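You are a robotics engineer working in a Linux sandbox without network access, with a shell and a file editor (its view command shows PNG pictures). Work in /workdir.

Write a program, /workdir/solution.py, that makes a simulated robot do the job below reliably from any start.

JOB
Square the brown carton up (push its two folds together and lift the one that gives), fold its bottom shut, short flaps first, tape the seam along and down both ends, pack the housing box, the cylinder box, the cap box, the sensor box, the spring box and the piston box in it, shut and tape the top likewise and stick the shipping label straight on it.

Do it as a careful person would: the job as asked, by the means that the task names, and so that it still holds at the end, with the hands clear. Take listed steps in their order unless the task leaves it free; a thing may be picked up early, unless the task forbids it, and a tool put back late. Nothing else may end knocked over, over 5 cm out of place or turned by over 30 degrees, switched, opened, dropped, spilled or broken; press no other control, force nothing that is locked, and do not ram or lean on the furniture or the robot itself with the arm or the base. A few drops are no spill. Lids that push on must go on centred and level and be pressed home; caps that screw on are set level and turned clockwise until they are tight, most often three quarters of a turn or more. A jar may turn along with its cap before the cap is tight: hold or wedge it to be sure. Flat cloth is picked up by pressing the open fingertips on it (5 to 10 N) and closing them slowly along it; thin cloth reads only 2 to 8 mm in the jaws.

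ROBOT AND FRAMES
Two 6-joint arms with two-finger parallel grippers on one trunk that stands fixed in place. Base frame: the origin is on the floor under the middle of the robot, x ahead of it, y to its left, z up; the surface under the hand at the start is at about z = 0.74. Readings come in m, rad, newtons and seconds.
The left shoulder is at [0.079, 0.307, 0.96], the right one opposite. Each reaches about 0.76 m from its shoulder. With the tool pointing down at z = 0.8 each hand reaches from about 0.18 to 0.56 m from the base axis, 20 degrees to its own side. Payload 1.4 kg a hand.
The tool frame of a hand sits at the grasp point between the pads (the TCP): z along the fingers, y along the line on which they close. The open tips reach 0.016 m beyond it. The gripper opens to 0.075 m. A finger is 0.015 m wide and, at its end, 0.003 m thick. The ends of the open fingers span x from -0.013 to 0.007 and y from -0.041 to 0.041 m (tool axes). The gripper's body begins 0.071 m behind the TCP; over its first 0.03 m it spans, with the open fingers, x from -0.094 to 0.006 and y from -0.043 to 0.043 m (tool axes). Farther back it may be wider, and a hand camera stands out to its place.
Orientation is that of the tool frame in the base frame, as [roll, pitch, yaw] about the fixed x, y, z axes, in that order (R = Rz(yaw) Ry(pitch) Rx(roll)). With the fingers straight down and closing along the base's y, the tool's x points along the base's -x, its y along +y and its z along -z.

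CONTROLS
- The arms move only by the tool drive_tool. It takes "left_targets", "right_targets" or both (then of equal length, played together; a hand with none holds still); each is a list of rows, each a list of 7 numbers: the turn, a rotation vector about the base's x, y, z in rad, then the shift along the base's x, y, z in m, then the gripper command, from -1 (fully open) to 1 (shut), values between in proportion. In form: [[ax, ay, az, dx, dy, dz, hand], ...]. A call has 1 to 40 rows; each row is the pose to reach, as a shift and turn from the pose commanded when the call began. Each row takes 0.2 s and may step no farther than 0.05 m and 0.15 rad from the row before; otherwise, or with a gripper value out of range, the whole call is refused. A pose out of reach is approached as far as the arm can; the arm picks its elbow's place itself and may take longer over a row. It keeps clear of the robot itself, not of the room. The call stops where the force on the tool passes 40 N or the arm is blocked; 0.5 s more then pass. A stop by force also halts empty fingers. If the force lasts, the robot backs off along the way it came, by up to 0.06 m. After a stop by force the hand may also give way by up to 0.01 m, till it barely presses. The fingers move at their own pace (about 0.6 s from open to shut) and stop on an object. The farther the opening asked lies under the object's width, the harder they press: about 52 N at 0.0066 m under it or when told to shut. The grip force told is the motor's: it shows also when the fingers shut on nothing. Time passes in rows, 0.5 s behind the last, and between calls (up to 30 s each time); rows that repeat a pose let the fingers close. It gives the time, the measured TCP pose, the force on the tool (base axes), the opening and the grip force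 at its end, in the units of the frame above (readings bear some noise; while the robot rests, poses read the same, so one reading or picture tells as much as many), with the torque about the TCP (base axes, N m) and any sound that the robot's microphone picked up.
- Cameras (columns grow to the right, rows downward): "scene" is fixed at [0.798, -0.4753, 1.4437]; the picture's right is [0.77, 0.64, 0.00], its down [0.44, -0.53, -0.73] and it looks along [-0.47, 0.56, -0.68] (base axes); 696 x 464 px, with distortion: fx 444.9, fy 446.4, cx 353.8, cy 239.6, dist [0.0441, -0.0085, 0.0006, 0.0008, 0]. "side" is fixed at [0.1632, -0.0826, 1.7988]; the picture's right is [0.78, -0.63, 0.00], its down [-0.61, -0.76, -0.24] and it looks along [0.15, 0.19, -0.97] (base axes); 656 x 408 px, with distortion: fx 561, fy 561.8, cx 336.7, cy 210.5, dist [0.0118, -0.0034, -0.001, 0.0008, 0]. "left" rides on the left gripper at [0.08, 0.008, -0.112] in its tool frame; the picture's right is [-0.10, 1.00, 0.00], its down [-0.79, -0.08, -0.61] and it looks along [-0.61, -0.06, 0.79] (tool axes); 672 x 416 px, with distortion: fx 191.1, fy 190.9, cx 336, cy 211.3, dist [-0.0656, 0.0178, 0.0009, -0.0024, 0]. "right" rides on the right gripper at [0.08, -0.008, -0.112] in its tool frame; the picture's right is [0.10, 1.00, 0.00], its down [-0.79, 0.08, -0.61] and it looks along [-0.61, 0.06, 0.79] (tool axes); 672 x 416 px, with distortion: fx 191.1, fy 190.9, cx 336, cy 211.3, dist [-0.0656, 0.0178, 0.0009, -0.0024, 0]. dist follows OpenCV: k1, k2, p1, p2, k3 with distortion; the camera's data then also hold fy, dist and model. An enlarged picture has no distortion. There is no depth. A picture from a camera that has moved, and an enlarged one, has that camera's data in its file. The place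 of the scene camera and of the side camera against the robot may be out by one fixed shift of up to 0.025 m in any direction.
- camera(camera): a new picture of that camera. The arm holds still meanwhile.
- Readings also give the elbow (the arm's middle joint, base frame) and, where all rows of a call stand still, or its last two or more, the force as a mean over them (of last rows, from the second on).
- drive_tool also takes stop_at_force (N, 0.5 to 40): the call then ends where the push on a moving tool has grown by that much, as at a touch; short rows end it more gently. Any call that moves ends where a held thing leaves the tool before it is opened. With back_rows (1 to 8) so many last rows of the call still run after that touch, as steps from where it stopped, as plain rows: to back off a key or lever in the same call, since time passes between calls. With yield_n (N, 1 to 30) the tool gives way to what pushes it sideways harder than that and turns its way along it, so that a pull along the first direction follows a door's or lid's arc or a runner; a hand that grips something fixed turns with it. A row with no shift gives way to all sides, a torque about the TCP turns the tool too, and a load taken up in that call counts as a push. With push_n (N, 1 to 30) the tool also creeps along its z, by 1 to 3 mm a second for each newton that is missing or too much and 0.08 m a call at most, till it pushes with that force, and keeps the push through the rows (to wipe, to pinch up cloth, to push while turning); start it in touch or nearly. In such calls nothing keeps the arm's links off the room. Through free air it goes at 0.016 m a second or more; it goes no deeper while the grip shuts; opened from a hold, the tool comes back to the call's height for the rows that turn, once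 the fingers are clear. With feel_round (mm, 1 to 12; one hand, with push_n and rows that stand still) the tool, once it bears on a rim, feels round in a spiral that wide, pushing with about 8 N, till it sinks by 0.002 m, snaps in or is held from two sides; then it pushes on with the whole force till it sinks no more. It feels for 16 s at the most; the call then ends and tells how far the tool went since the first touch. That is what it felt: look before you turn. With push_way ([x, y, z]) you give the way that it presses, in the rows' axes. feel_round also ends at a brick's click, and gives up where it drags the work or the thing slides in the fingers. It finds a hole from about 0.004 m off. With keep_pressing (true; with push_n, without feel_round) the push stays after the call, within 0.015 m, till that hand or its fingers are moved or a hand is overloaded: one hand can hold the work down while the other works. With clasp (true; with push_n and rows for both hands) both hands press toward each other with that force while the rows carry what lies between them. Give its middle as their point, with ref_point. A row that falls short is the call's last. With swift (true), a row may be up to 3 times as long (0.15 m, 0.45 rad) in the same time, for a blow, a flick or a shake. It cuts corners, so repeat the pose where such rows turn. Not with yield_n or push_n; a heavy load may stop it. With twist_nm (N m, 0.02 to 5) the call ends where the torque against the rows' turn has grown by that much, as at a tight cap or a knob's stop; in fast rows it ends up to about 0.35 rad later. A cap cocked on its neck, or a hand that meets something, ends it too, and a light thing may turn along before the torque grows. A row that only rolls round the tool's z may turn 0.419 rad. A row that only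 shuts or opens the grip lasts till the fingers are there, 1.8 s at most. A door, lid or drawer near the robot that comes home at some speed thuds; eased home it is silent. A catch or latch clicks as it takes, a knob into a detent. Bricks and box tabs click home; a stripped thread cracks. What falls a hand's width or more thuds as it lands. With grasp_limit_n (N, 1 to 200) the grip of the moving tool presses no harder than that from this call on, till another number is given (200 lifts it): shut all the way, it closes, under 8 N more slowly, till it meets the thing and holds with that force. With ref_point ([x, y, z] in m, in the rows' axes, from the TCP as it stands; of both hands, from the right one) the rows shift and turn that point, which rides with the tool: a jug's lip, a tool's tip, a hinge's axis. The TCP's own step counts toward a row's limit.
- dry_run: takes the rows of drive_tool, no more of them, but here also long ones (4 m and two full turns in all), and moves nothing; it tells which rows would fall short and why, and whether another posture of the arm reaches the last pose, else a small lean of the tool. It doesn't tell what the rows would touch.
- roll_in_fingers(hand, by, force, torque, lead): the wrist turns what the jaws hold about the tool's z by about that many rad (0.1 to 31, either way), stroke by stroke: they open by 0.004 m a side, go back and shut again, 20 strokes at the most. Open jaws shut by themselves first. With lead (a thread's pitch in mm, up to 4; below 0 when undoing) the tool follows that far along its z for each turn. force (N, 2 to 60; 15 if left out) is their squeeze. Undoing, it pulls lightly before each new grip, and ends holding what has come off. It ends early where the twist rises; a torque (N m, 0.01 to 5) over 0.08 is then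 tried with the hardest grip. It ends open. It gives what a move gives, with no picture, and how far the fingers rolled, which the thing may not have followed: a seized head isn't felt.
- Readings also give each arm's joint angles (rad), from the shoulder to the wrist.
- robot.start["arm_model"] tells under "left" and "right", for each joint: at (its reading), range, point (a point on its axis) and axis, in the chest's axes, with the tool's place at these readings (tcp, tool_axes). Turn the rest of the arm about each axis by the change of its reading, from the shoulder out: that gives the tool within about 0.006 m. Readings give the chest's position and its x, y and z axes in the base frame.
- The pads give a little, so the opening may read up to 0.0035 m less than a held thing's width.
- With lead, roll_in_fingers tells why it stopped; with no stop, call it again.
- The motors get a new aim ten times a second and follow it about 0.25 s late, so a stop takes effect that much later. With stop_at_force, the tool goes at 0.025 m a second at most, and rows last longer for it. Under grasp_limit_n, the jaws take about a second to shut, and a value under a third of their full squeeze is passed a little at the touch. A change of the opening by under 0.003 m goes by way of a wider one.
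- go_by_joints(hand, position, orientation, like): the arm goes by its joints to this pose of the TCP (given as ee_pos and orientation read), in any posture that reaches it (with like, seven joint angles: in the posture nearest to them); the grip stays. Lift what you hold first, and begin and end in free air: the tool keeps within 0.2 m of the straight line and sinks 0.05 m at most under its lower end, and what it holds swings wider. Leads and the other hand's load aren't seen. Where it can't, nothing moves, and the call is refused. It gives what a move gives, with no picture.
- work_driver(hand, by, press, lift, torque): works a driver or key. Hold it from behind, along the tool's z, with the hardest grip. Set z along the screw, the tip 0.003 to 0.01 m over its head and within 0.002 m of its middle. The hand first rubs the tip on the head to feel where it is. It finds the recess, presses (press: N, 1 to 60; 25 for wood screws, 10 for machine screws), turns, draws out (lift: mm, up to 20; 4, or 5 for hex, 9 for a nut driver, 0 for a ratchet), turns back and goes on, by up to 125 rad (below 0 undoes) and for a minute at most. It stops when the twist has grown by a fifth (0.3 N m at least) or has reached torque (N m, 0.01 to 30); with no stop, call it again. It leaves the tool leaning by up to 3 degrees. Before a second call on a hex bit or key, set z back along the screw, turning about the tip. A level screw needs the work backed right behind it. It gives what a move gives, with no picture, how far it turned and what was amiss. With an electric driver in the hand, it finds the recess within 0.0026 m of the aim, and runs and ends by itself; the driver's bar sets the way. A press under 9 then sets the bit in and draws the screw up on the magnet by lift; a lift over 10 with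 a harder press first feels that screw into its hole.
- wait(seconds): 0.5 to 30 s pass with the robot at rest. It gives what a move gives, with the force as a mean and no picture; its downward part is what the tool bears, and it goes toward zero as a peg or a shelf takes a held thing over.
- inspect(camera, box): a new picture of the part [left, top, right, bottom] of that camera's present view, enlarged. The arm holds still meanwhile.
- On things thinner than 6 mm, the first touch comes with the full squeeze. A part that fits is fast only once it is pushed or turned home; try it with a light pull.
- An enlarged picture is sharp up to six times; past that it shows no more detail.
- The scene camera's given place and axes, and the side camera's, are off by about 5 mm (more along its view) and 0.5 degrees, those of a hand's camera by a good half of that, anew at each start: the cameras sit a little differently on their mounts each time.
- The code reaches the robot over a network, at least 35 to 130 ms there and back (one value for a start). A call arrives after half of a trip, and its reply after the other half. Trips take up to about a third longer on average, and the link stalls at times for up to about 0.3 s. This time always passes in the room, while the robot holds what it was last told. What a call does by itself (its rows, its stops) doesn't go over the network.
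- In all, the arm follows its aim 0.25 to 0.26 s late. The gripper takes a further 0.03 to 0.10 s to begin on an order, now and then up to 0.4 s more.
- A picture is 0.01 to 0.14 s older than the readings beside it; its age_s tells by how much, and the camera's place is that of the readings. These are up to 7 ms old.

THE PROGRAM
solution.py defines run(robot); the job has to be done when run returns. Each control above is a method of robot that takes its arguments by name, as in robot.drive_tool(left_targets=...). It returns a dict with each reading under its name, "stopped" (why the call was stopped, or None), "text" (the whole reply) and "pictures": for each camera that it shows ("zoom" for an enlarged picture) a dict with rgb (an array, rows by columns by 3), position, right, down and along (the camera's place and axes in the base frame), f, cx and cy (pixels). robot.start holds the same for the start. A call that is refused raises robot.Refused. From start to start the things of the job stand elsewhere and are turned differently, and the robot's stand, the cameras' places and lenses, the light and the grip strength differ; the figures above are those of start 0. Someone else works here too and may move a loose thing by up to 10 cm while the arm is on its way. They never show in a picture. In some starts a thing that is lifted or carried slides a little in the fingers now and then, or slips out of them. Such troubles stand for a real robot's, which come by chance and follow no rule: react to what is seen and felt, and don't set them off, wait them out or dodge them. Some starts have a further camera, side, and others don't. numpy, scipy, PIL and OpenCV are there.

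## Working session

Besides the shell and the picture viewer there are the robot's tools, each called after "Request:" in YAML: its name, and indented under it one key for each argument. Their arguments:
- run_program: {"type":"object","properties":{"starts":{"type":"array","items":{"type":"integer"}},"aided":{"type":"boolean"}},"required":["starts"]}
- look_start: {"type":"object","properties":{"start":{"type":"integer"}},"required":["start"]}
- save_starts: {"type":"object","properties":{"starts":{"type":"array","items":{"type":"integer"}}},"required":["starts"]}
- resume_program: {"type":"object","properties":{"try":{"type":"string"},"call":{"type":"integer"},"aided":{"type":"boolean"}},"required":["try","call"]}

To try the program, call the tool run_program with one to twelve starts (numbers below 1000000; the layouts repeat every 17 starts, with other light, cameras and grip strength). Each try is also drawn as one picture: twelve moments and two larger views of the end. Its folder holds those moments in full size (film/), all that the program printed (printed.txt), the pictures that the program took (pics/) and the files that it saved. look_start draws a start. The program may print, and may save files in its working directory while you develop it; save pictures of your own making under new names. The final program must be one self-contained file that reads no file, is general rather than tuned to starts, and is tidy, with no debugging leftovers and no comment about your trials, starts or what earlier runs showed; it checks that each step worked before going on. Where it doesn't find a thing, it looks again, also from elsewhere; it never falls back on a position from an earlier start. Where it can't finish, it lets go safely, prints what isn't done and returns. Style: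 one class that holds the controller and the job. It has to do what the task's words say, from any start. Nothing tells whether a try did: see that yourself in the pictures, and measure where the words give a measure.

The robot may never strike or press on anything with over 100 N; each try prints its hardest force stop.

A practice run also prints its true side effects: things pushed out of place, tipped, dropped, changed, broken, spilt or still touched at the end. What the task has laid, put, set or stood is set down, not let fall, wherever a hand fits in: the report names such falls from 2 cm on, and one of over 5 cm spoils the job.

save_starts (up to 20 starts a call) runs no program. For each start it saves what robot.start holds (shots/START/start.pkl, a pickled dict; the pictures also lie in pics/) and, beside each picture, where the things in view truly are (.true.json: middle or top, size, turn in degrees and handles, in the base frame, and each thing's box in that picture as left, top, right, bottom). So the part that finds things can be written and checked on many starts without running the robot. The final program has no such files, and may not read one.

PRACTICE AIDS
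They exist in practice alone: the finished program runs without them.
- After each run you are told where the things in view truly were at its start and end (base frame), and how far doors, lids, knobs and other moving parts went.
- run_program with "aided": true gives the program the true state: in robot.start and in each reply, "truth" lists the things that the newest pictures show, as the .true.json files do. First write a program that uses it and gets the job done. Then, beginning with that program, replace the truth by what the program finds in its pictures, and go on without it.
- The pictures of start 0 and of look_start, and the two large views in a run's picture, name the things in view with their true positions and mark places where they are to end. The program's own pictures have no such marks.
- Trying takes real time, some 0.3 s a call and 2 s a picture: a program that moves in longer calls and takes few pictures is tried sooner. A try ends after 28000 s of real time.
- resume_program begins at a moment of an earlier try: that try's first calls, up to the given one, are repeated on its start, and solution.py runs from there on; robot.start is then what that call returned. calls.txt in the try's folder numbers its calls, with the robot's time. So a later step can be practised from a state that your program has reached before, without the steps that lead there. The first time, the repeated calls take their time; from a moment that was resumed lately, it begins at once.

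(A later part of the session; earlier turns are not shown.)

View /workdir/v/a.png

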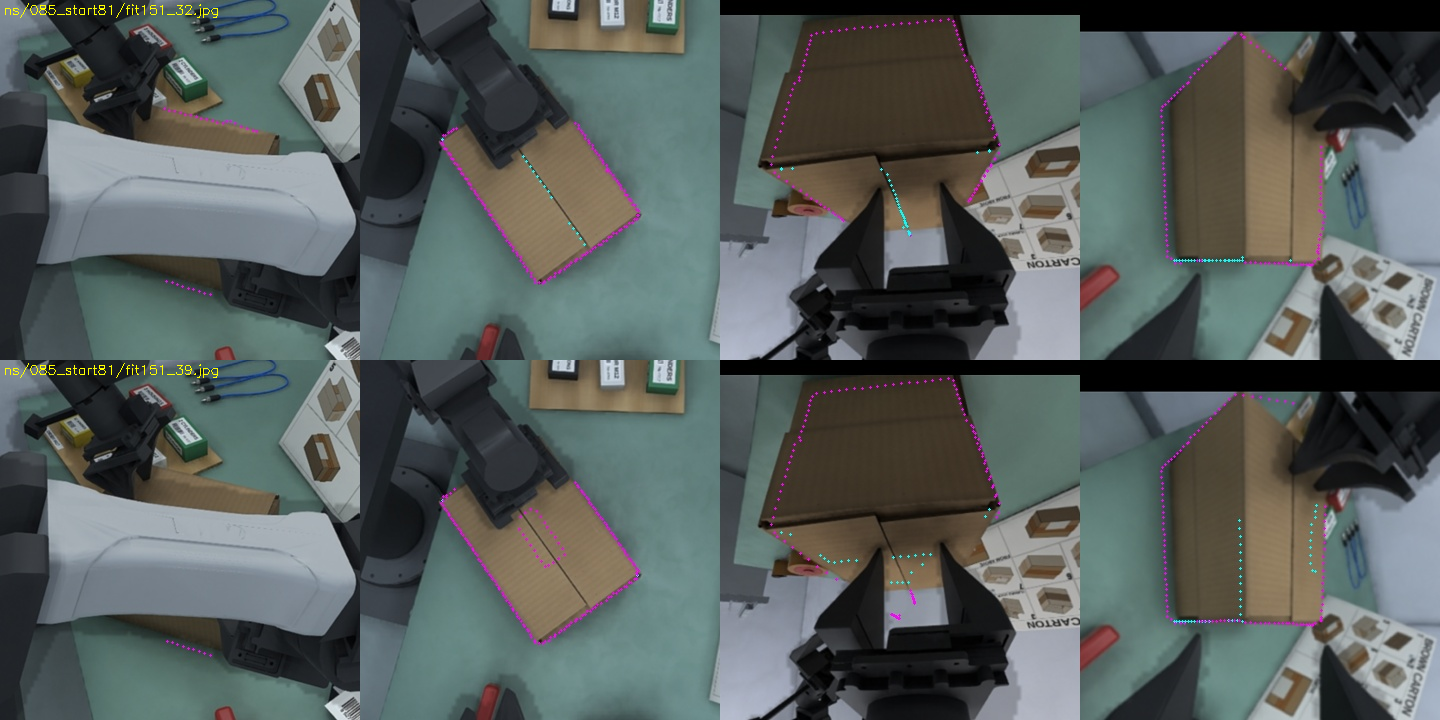

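```bash
cd /workdir && sed -n '84,179p;227,375p' src/c_vision.py; grep -B22 "=== fail363" runs/085_start73/log.txt | cut -c1-220 | grep -v fit4W;  grep -B18 "=== fail402" runs/085_start73/log.txt | cut -c1-220| grep -v fit4W
```

```text
BOARD_TOP = TABLE + 0.008
BOXES = {"housing": ("red", vec(0.088, 0.046, 0.030)), "cylinder": ("green", vec(0.088, 0.046, 0.034)),
         "cap": ("blue", vec(0.088, 0.046, 0.036)), "sensor": ("white", vec(0.080, 0.036, 0.026)),
         "spring": ("yellow", vec(0.056, 0.042, 0.028)), "piston": ("black", vec(0.052, 0.046, 0.030))}
BOX_SHAPES = {name: block(-size[0] / 2, size[0] / 2, -size[1] / 2, size[1] / 2, 0, size[2])
              for name, (_, size) in BOXES.items()}
BOARD = block(-0.135, 0.135, -0.12, 0.12, 0, BOARD_TOP - TABLE)


@lru_cache(64)
def box_parts(name, x, y, yaw, foot=BOARD_TOP):
    return [Part(BOX_SHAPES[name], vec(x, y, foot), turn(Z, yaw), BOXES[name][0])]


def board_parts(x, y, yaw):
    return [Part(BOARD, vec(x, y, TABLE), turn(Z, yaw), "card")]


# The gun's frame: x from the handle to the roller, -y toward the work, z up while it lies on its side.
GUN_HEIGHT = 0.029
ROLLER, ROLLER_RADIUS = vec(0.142, -0.049, 0), 0.011
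GUN = [(block(-0.15, -0.025, -0.0275, -0.0075, -0.015, 0.015), "red"),
       (disc(0.035, 0.0095, 0.053, -0.024, 0.024), "card"), (disc(0.035, 0.0095, 0.037, 0.0, 0.0245), "red"),
       (block(0.09, 0.15, -0.06, -0.02, -0.029, 0.027), "")]


def gun_parts(pos, rot):
    return [Part(shape, pos, rot, colour) for shape, colour in GUN]


def lying_gun(x, y, yaw):
    return gun_parts(vec(x, y, TABLE + GUN_HEIGHT), turn(Z, yaw))


# The label's frame: x along its length, away from the end that sticks out of the feeder.
LABEL_LENGTH, LABEL_WIDTH, FEEDER_HEIGHT = 0.114, 0.076, 0.075
LABEL = block(-LABEL_LENGTH / 2, LABEL_LENGTH / 2, -LABEL_WIDTH / 2, LABEL_WIDTH / 2, -0.0002, 0.0002)
FEEDER = block(-0.034, 0.084, -0.06, 0.06, -FEEDER_HEIGHT, -0.001)


def label_parts(middle, slope, x, y, yaw):
    """A label with its middle at this point of a site's frame."""
    return [Part(LABEL, vec(x, y, 0) + turn(Z, yaw) @ middle, turn(Z, yaw) @ turn(Y, slope), "paper")]


def feeder_parts(x, y, yaw):
    label, = label_parts((TABLE + FEEDER_HEIGHT) * Z, 0, x, y, yaw)
    return [label, label._replace(shape=FEEDER, colour="")]


# A thing's model by x, y and yaw; the colour, width and height of the patch that it shows; how many
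# such patches are worth a closer look; and the yaws to try.
Thing = namedtuple("Thing", "model colour width height patches yaws")
THINGS = {"carton": Thing(flat_parts, "card", 0.24, 0.01, 1, range(-180, 0, 6)),
          "board": Thing(board_parts, "card", 0.22, 0.008, 3, range(-180, 0, 6)),
          **{name: Thing(partial(box_parts, name), colour, 0.05, 0.025, 4, range(-180, 0, 12))
             for name, (colour, _) in sorted(BOXES.items(), key=lambda item: item[1][0] == "white")},
          "gun": Thing(lying_gun, "red", 0.09, 0.053, 2, range(-180, 180, 6)),
          "label": Thing(feeder_parts, "paper", 0.08, FEEDER_HEIGHT, 4, range(-110, 70, 10))}


# ---------------------------------------------------------------- seeing

# Hue, its tolerance and the least and greatest saturation, in the plane of log(R/G) and log(B/G).
HUES = {"card": (-56, 16, 0.17, 9), "tape": (-58, 13, 0.52, 9), "red": (-3, 22, 0.33, 9),
        "green": (-143, 28, 0.33, 9), "blue": (116, 28, 0.28, 9), "yellow": (-84, 13, 0.38, 9),
        "table": (-162, 35, 0.11, 0.4)}
TABLE_TONE = vec(-0.21, -0.07, 0)

Edges = namedtuple("Edges", "part local pixel normal inner scale")


def ramp(value, edge, width):
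    return np.clip(0.5 + (value - edge) / width, 0, 1)


def likeness(view, colour):
    """For each pixel, how much it looks like the named colour, from 0 to 1."""
    if colour not in view["maps"]:
        red, blue, light = cv2.split(view["tone"])
        saturation = np.hypot(red, blue)
        if colour == "white":
            like = ramp(-saturation, -0.16, 0.08) * ramp(light, -0.7, 0.2)
        elif colour == "paper":
            like = ramp(-saturation, -0.13, 0.1) * ramp(light, 0.25, 0.25)
        elif colour == "black":
            like = ramp(-saturation, -0.26, 0.1) * ramp(-light, 0.65, 0.3)
        else:
            hue, spread, least, most = HUES[colour]
            off = np.abs(wrap(np.degrees(np.arctan2(blue, red)) - hue))
            like = ramp(-off, -spread, 10) * ramp(saturation, least, 0.12) * ramp(-saturation, -most, 0.12)
        view["maps"][colour] = like.astype(np.float32)
    return view["maps"][colour]

def outline(view, parts, screens=(), spacing=0.008):
    """Points on the edges of the parts that should show in the view; `screens` only hide them."""
    eye = view["pose"][0]
    owner, local, along, outward = [], [], [], []
    for index, part in enumerate(parts):
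        shape = part.shape
        facing = shape.normals @ (part.rot.T @ (eye - part.pos)) > shape.offsets
        for edge in np.flatnonzero(facing[shape.faces[:, 0]] != facing[shape.faces[:, 1]]):
            run = shape.ends[edge] - shape.starts[edge]
            count = int(np.linalg.norm(run) / spacing + 0.5)
            if count and part.colour:
                local.append(shape.starts[edge] + np.outer((np.arange(count) + 0.5) / count, run))
                owner += [index] * count
                along += [part.rot @ unit(run)] * count
                outward += [part.rot @ shape.normals[shape.faces[edge]].sum(0)] * count
    owner, local = np.array(owner, int), np.vstack(local + [np.zeros((0, 3))])
    along, outward = np.reshape(along, (-1, 3)), np.reshape(outward, (-1, 3))
    points = on_parts(parts, owner, local)
    distance = np.linalg.norm(points - eye, axis=1)
    ways = (points - eye) / distance[:, None]
    aside = np.cross(ways, along)
    aside *= (np.sign((aside * outward).sum(1)) / (np.linalg.norm(aside, axis=1) + 1e-9))[:, None]
    solids = list(parts) + list(screens)
    nudge = aside / distance[:, None]
    before, _, own_face = first_hits(eye, ways - 0.004 * nudge, solids)
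    beyond, behind, next_face = first_hits(eye, ways + 0.004 * nudge, solids)
    colours = np.array([part.colour for part in solids] + [""])
    inner = colours[behind] == colours[owner]
    pixel = project(view, points)
    tangent = project(view, points + 0.001 * along) - pixel
    normal = tangent[:, ::-1] * (1, -1) / (np.linalg.norm(tangent, axis=1)[:, None] + 1e-9)
    scale = (normal * (project(view, points + 0.001 * aside) - pixel)).sum(1) / 0.001
    normal *= np.sign(scale)[:, None]
    keep = (np.minimum(before, beyond) > distance - 0.015) & (np.abs(scale) > 50)
    keep &= first_hits(eye, ways, solids)[0] > distance - 0.002
    keep &= ~inner | ((own_face * next_face).sum(1) < 0.7)
    if view["free"] is not None:
        keep &= sample(view["free"], pixel) > 0.9
    return Edges(*(field[keep] for field in (owner, local, pixel, normal, inner, np.abs(scale))))


def on_parts(parts, owner, local):
    """Points given in their parts' frames, in the base frame."""
    rots, origins = np.array([part.rot for part in parts]), np.array([part.pos for part in parts])
    return np.einsum("nij,nj->ni", rots[owner], local) + origins[owner]


def match(view, parts, edges, reach):
    """Seeks each edge point across its edge, as far as `reach`: the pixels found and their quality."""
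    if not len(edges.part):
        return edges.pixel, np.zeros(0)
    span = np.clip(reach * edges.scale, 3, 60)
    steps = np.arange(-int(span.max()) - 5, int(span.max()) + 6)
    tangent = edges.normal[:, ::-1] * (1, -1)
    lines = (edges.pixel[:, None, None] + steps[:, None, None] * edges.normal[:, None, None]
             + vec(-1.5, 0, 1.5)[:, None] * tangent[:, None, None])
    like = np.zeros(lines.shape[:2])
    colours = np.array([part.colour for part in parts])[edges.part]
    for colour in set(colours):
        like[colours == colour] = sample(likeness(view, colour), lines[colours == colour]).mean(2)
    shade = sample(view["rgb"], lines).mean(2)
    slope = np.linalg.norm(np.gradient(shade, axis=1), axis=2)
    inside = np.maximum(np.roll(like, 1, 1), (np.roll(like, 2, 1) + np.roll(like, 3, 1)) / 2)
    outside = (np.roll(like, -2, 1) + np.roll(like, -3, 1) + np.roll(like, -4, 1)) / 3
    fits = np.where(edges.inner[:, None], 0.6 * inside * outside, np.clip(inside - outside, 0, 1))
    quality = fits * slope / (slope + np.where(edges.inner, 6, 2)[:, None])
    quality *= (slope >= np.roll(slope, 1, 1)) & (slope >= np.roll(slope, -1, 1)) & (np.abs(steps) <= span[:, None])
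    free = sample(view["free"], lines[:, :, 1])
    quality *= (np.roll(free, 4, 1) > 0.9) & (np.roll(free, -4, 1) > 0.9)
    best = (quality * np.exp(-(steps / span[:, None]) ** 2)).argmax(1)
    rows = np.arange(len(best))
    low, top, high = (slope[rows, (best + k) % len(steps)] for k in (-1, 0, 1))
    offset = steps[best] + np.clip(0.5 * (high - low) / (2 * top - low - high + 1e-6), -0.5, 0.5)
    return edges.pixel + offset[:, None] * edges.normal, quality[rows, best]


def sightings(view, parts, reach, screens=(), spacing=0.008):
    """The edge points that were found, at the pixels where they were, and how many were sought."""
    edges = outline(view, parts, screens, spacing)
    pixel, quality = match(view, parts, edges, reach)
    return Edges(*(field[quality > 0.25] for field in edges._replace(pixel=pixel))), np.sum(~edges.inner)


def misses(view, parts, edges, pose=None):
    """How far, in metres at the thing, the model's edges lie from where they were seen."""
    pixel = project(view, on_parts(parts, edges.part, edges.local), pose)
    return np.clip(((pixel - edges.pixel) * edges.normal).sum(1) / edges.scale, -0.1, 0.1)



def fit(views, model, guess, spread, reaches=(0.02, 0.012, 0.007, 0.004), screens=(), pose_of=None):
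    """Fits the numbers of a model, and by `pose_of` those of the camera, to the edges in the views.

    `spread` gives the guess's standard deviations, or its covariance. Returns the numbers, their
    covariance and the share of the outline that was found where the model puts it.
    """
    guess, spread = np.array(guess, float), np.array(spread, float)
    covariance = np.diag(spread ** 2) if spread.ndim == 1 else spread
    whiten = np.linalg.inv(np.linalg.cholesky(covariance))
    steps = 0.01 * np.sqrt(np.diag(covariance))

    def gaps(x):
        parts = model(x)
        return np.concatenate([misses(view, parts, edges, pose_of and pose_of(x))
                               for view, (edges, _) in zip(views, seen)])

    def residuals(x):
        return np.r_[gaps(x) / noise, whiten @ (x - guess)]

    x = guess
    for reach in reaches:
        for view in views if pose_of else ():
            view["pose"] = pose_of(x)
        seen = [sightings(view, model(x), reach, screens) for view in views]
        inner = np.concatenate([edges.inner for edges, _ in seen])
        blur = np.concatenate([1 / edges.scale for edges, _ in seen])
        noise = np.hypot(reach / 3, blur) * np.where(inner, 2, 1)
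        x = least_squares(residuals, x, steps, 1, np.r_[np.full(len(noise), 0.7), np.full(len(x), np.inf)])
    now = residuals(x)
    good = np.abs(gaps(x)) < np.hypot(0.002, blur)
    slopes = np.column_stack([residuals(x + step) - now for step in np.diag(steps)]) / steps
    slopes = slopes[np.r_[good, np.ones(len(x), bool)]]
    return x, np.linalg.inv(slopes.T @ slopes), np.sum(good & ~inner) / (sum(n for _, n in seen) + 4)


def search(views, model, middle, radius, yaws, screens=(), step=0.006):
    """Tries a model at all places within `radius` of the middle: rows of score, x, y and yaw, best first."""
    shifts = np.mgrid[-radius:radius + 1e-6:step, -radius:radius + 1e-6:step, 0:1].reshape(3, -1).T
    found = []
    for yaw in yaws:
        parts, score = model(*middle, yaw), np.zeros(len(shifts))
        for view in views:
            edges = outline({**view, "free": None}, parts, screens, 0.012)
            colours = np.array([part.colour for part in parts])[edges.part]
            for colour in set(colours):
                use = (colours == colour) & ~edges.inner
                pixels = project(view, on_parts(parts, edges.part[use], edges.local[use]) + shifts[:, None])
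                across = edges.normal[use] * np.maximum(0.55 * step * edges.scale[use], 1.5)[:, None]
                like = likeness(view, colour)
                score += ((sample(like, pixels - across) - sample(like, pixels + across))
                          * sample(view["free"], pixels)).sum(1) / np.sum(~edges.inner)
        found.append((score.max(), *(middle + shifts[score.argmax(), :2]), yaw))
    peaks = [row for k, row in enumerate(found) if row[0] >= max(found[k - 1][0], found[(k + 1) % len(found)][0])]
    return np.array(sorted(peaks, reverse=True))


CELL = 0.01
FLOOR = np.stack(np.meshgrid(np.arange(-0.3, 1.0, CELL), np.arange(-0.9, 0.9, CELL), indexing="ij"), -1)

   fit4 0.69 [363 18 -80] c93 [63 -4 24 0] err[1 0 0 0]
   fit4 0.70 [363 18 -80] c92 [18 -4 66 -1] err[1 0 0 1]
   fit4 0.66 [363 18 -80] c93 [1 -4 10 -1] err[1 0 0 1]
=== tuck_top call 334 t=976 real=1243 cpu=137
   plan shuttin taping. labelli towing. m1 [451 -170 -53] 28s
   fit3 0.56 [362 17 -81] c93 [63 -2 65 -4]
#340 perform L op2.6 housing[394 -32 762 96 0] cylinder[336 -40 764 100 0] spring[326 8 796 101 2]
#341 perform LF[-10 9 -3] carton[500 -126 787 -56 90]
   fit4 0.63 [444 -172 -56] c93 [64 0 66 -2] err[1 0 0 0]
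   plan shuttin m1  3s
   fit4 0.86 [441 -173 -56] c94 [65 -1 66 0] err[-2 -1 0 0]
#354 perform L op2.7 R carton[496 -129 789 -55 90]
#355 perform Le[7 -7 24]F[-2 5 11] op12.2 R carton[495 -136 805 -55 97] ltf=72 ftf=11 lw=90 rtf=77
#356 perform Le[-18 15 -16]F[-3 1 11] Re[15 5 5] carton[473 -168 787 -43 90] ltf=80 ftf=-8 rtf=66
#357 perform Le[0 30 -11]F[4 2 18] Re[-4 0 -7] ltf=87 ftf=-1
#358 perform Le[-1 30 -11]F[4 2 19] R 
   fit4 0.54 [423 -222 -47] c93 [62 -2 73 0]
FAIL seal-top RuntimeError('the long flaps did not shut') seal:1868
=== fail363 call 363 t=1097 real=1413 cpu=182
#380 perform L carton[511 -85 787 -50 90]
   fit4 0.67 [458 -134 -50] c90 [61 3 66 -3] err[1 0 0 0]
   plan shuttin m-2  2s
   fit4 0.86 [455 -135 -50] c91 [65 1 66 -1] err[-2 -1 0 0]
#393 perform L op2.5 R ftf=3
#394 perform L op2.5 RF[-6 1 -2] spring[426 -179 795 135 0] ltf=85 ftf=39 rtf=86
#395 perform Le[-8 19 -10]F[-6 5 13] R carton[507 -85 787 -49 90] ltf=90 ktf=4 ftf=90 rtf=90
#396 perform Le[-15 16 -8]F[0 -1 18] RF[-4 1 0] carton[510 -82 787 -47 90] ktf=90
#397 perform Le[-15 16 -8]F[1 1 18] RF[6 0 1] 
   fit4 0.67 [457 -135 -47] c90 [82 92 87 88] err[0 -1 0 0]
   fit4 0.78 [457 -135 -47] c91 [99 58 91 44] err[-1 -1 0 0]
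   fit4 0.63 [457 -135 -47] c90 [90 91 90 30] err[0 -1 0 0]
   fit4 0.58 [457 -135 -47] c90 [102 50 92 5] err[0 -1 0 0]
   fit4 0.63 [458 -135 -47] c90 [91 9 91 42] err[1 -1 0 0]
   fit4 0.48 [459 -134 -47] c90 [69 -6 66 0] err[1 0 0 0]
FAIL seal-top RuntimeError('the long flaps did not shut') seal:1868
=== fail402 call 402 t=1259 real=1605 cpu=219
```

```bash
cd /workdir; ls; wc -l src/*.py
```

```text
__pycache__
dev.py
job.py
lib.py
pics
runs
shots
solution.py
src
start0
tools
v
   101 src/a_geom.py
   105 src/b_arm.py
   436 src/c_vision.py
   123 src/d_aims.py
   445 src/e_moves.py
   347 src/f_core.py
   113 src/g_survey.py
   311 src/h_carton.py
    68 src/i_job.py
  2049 total
```

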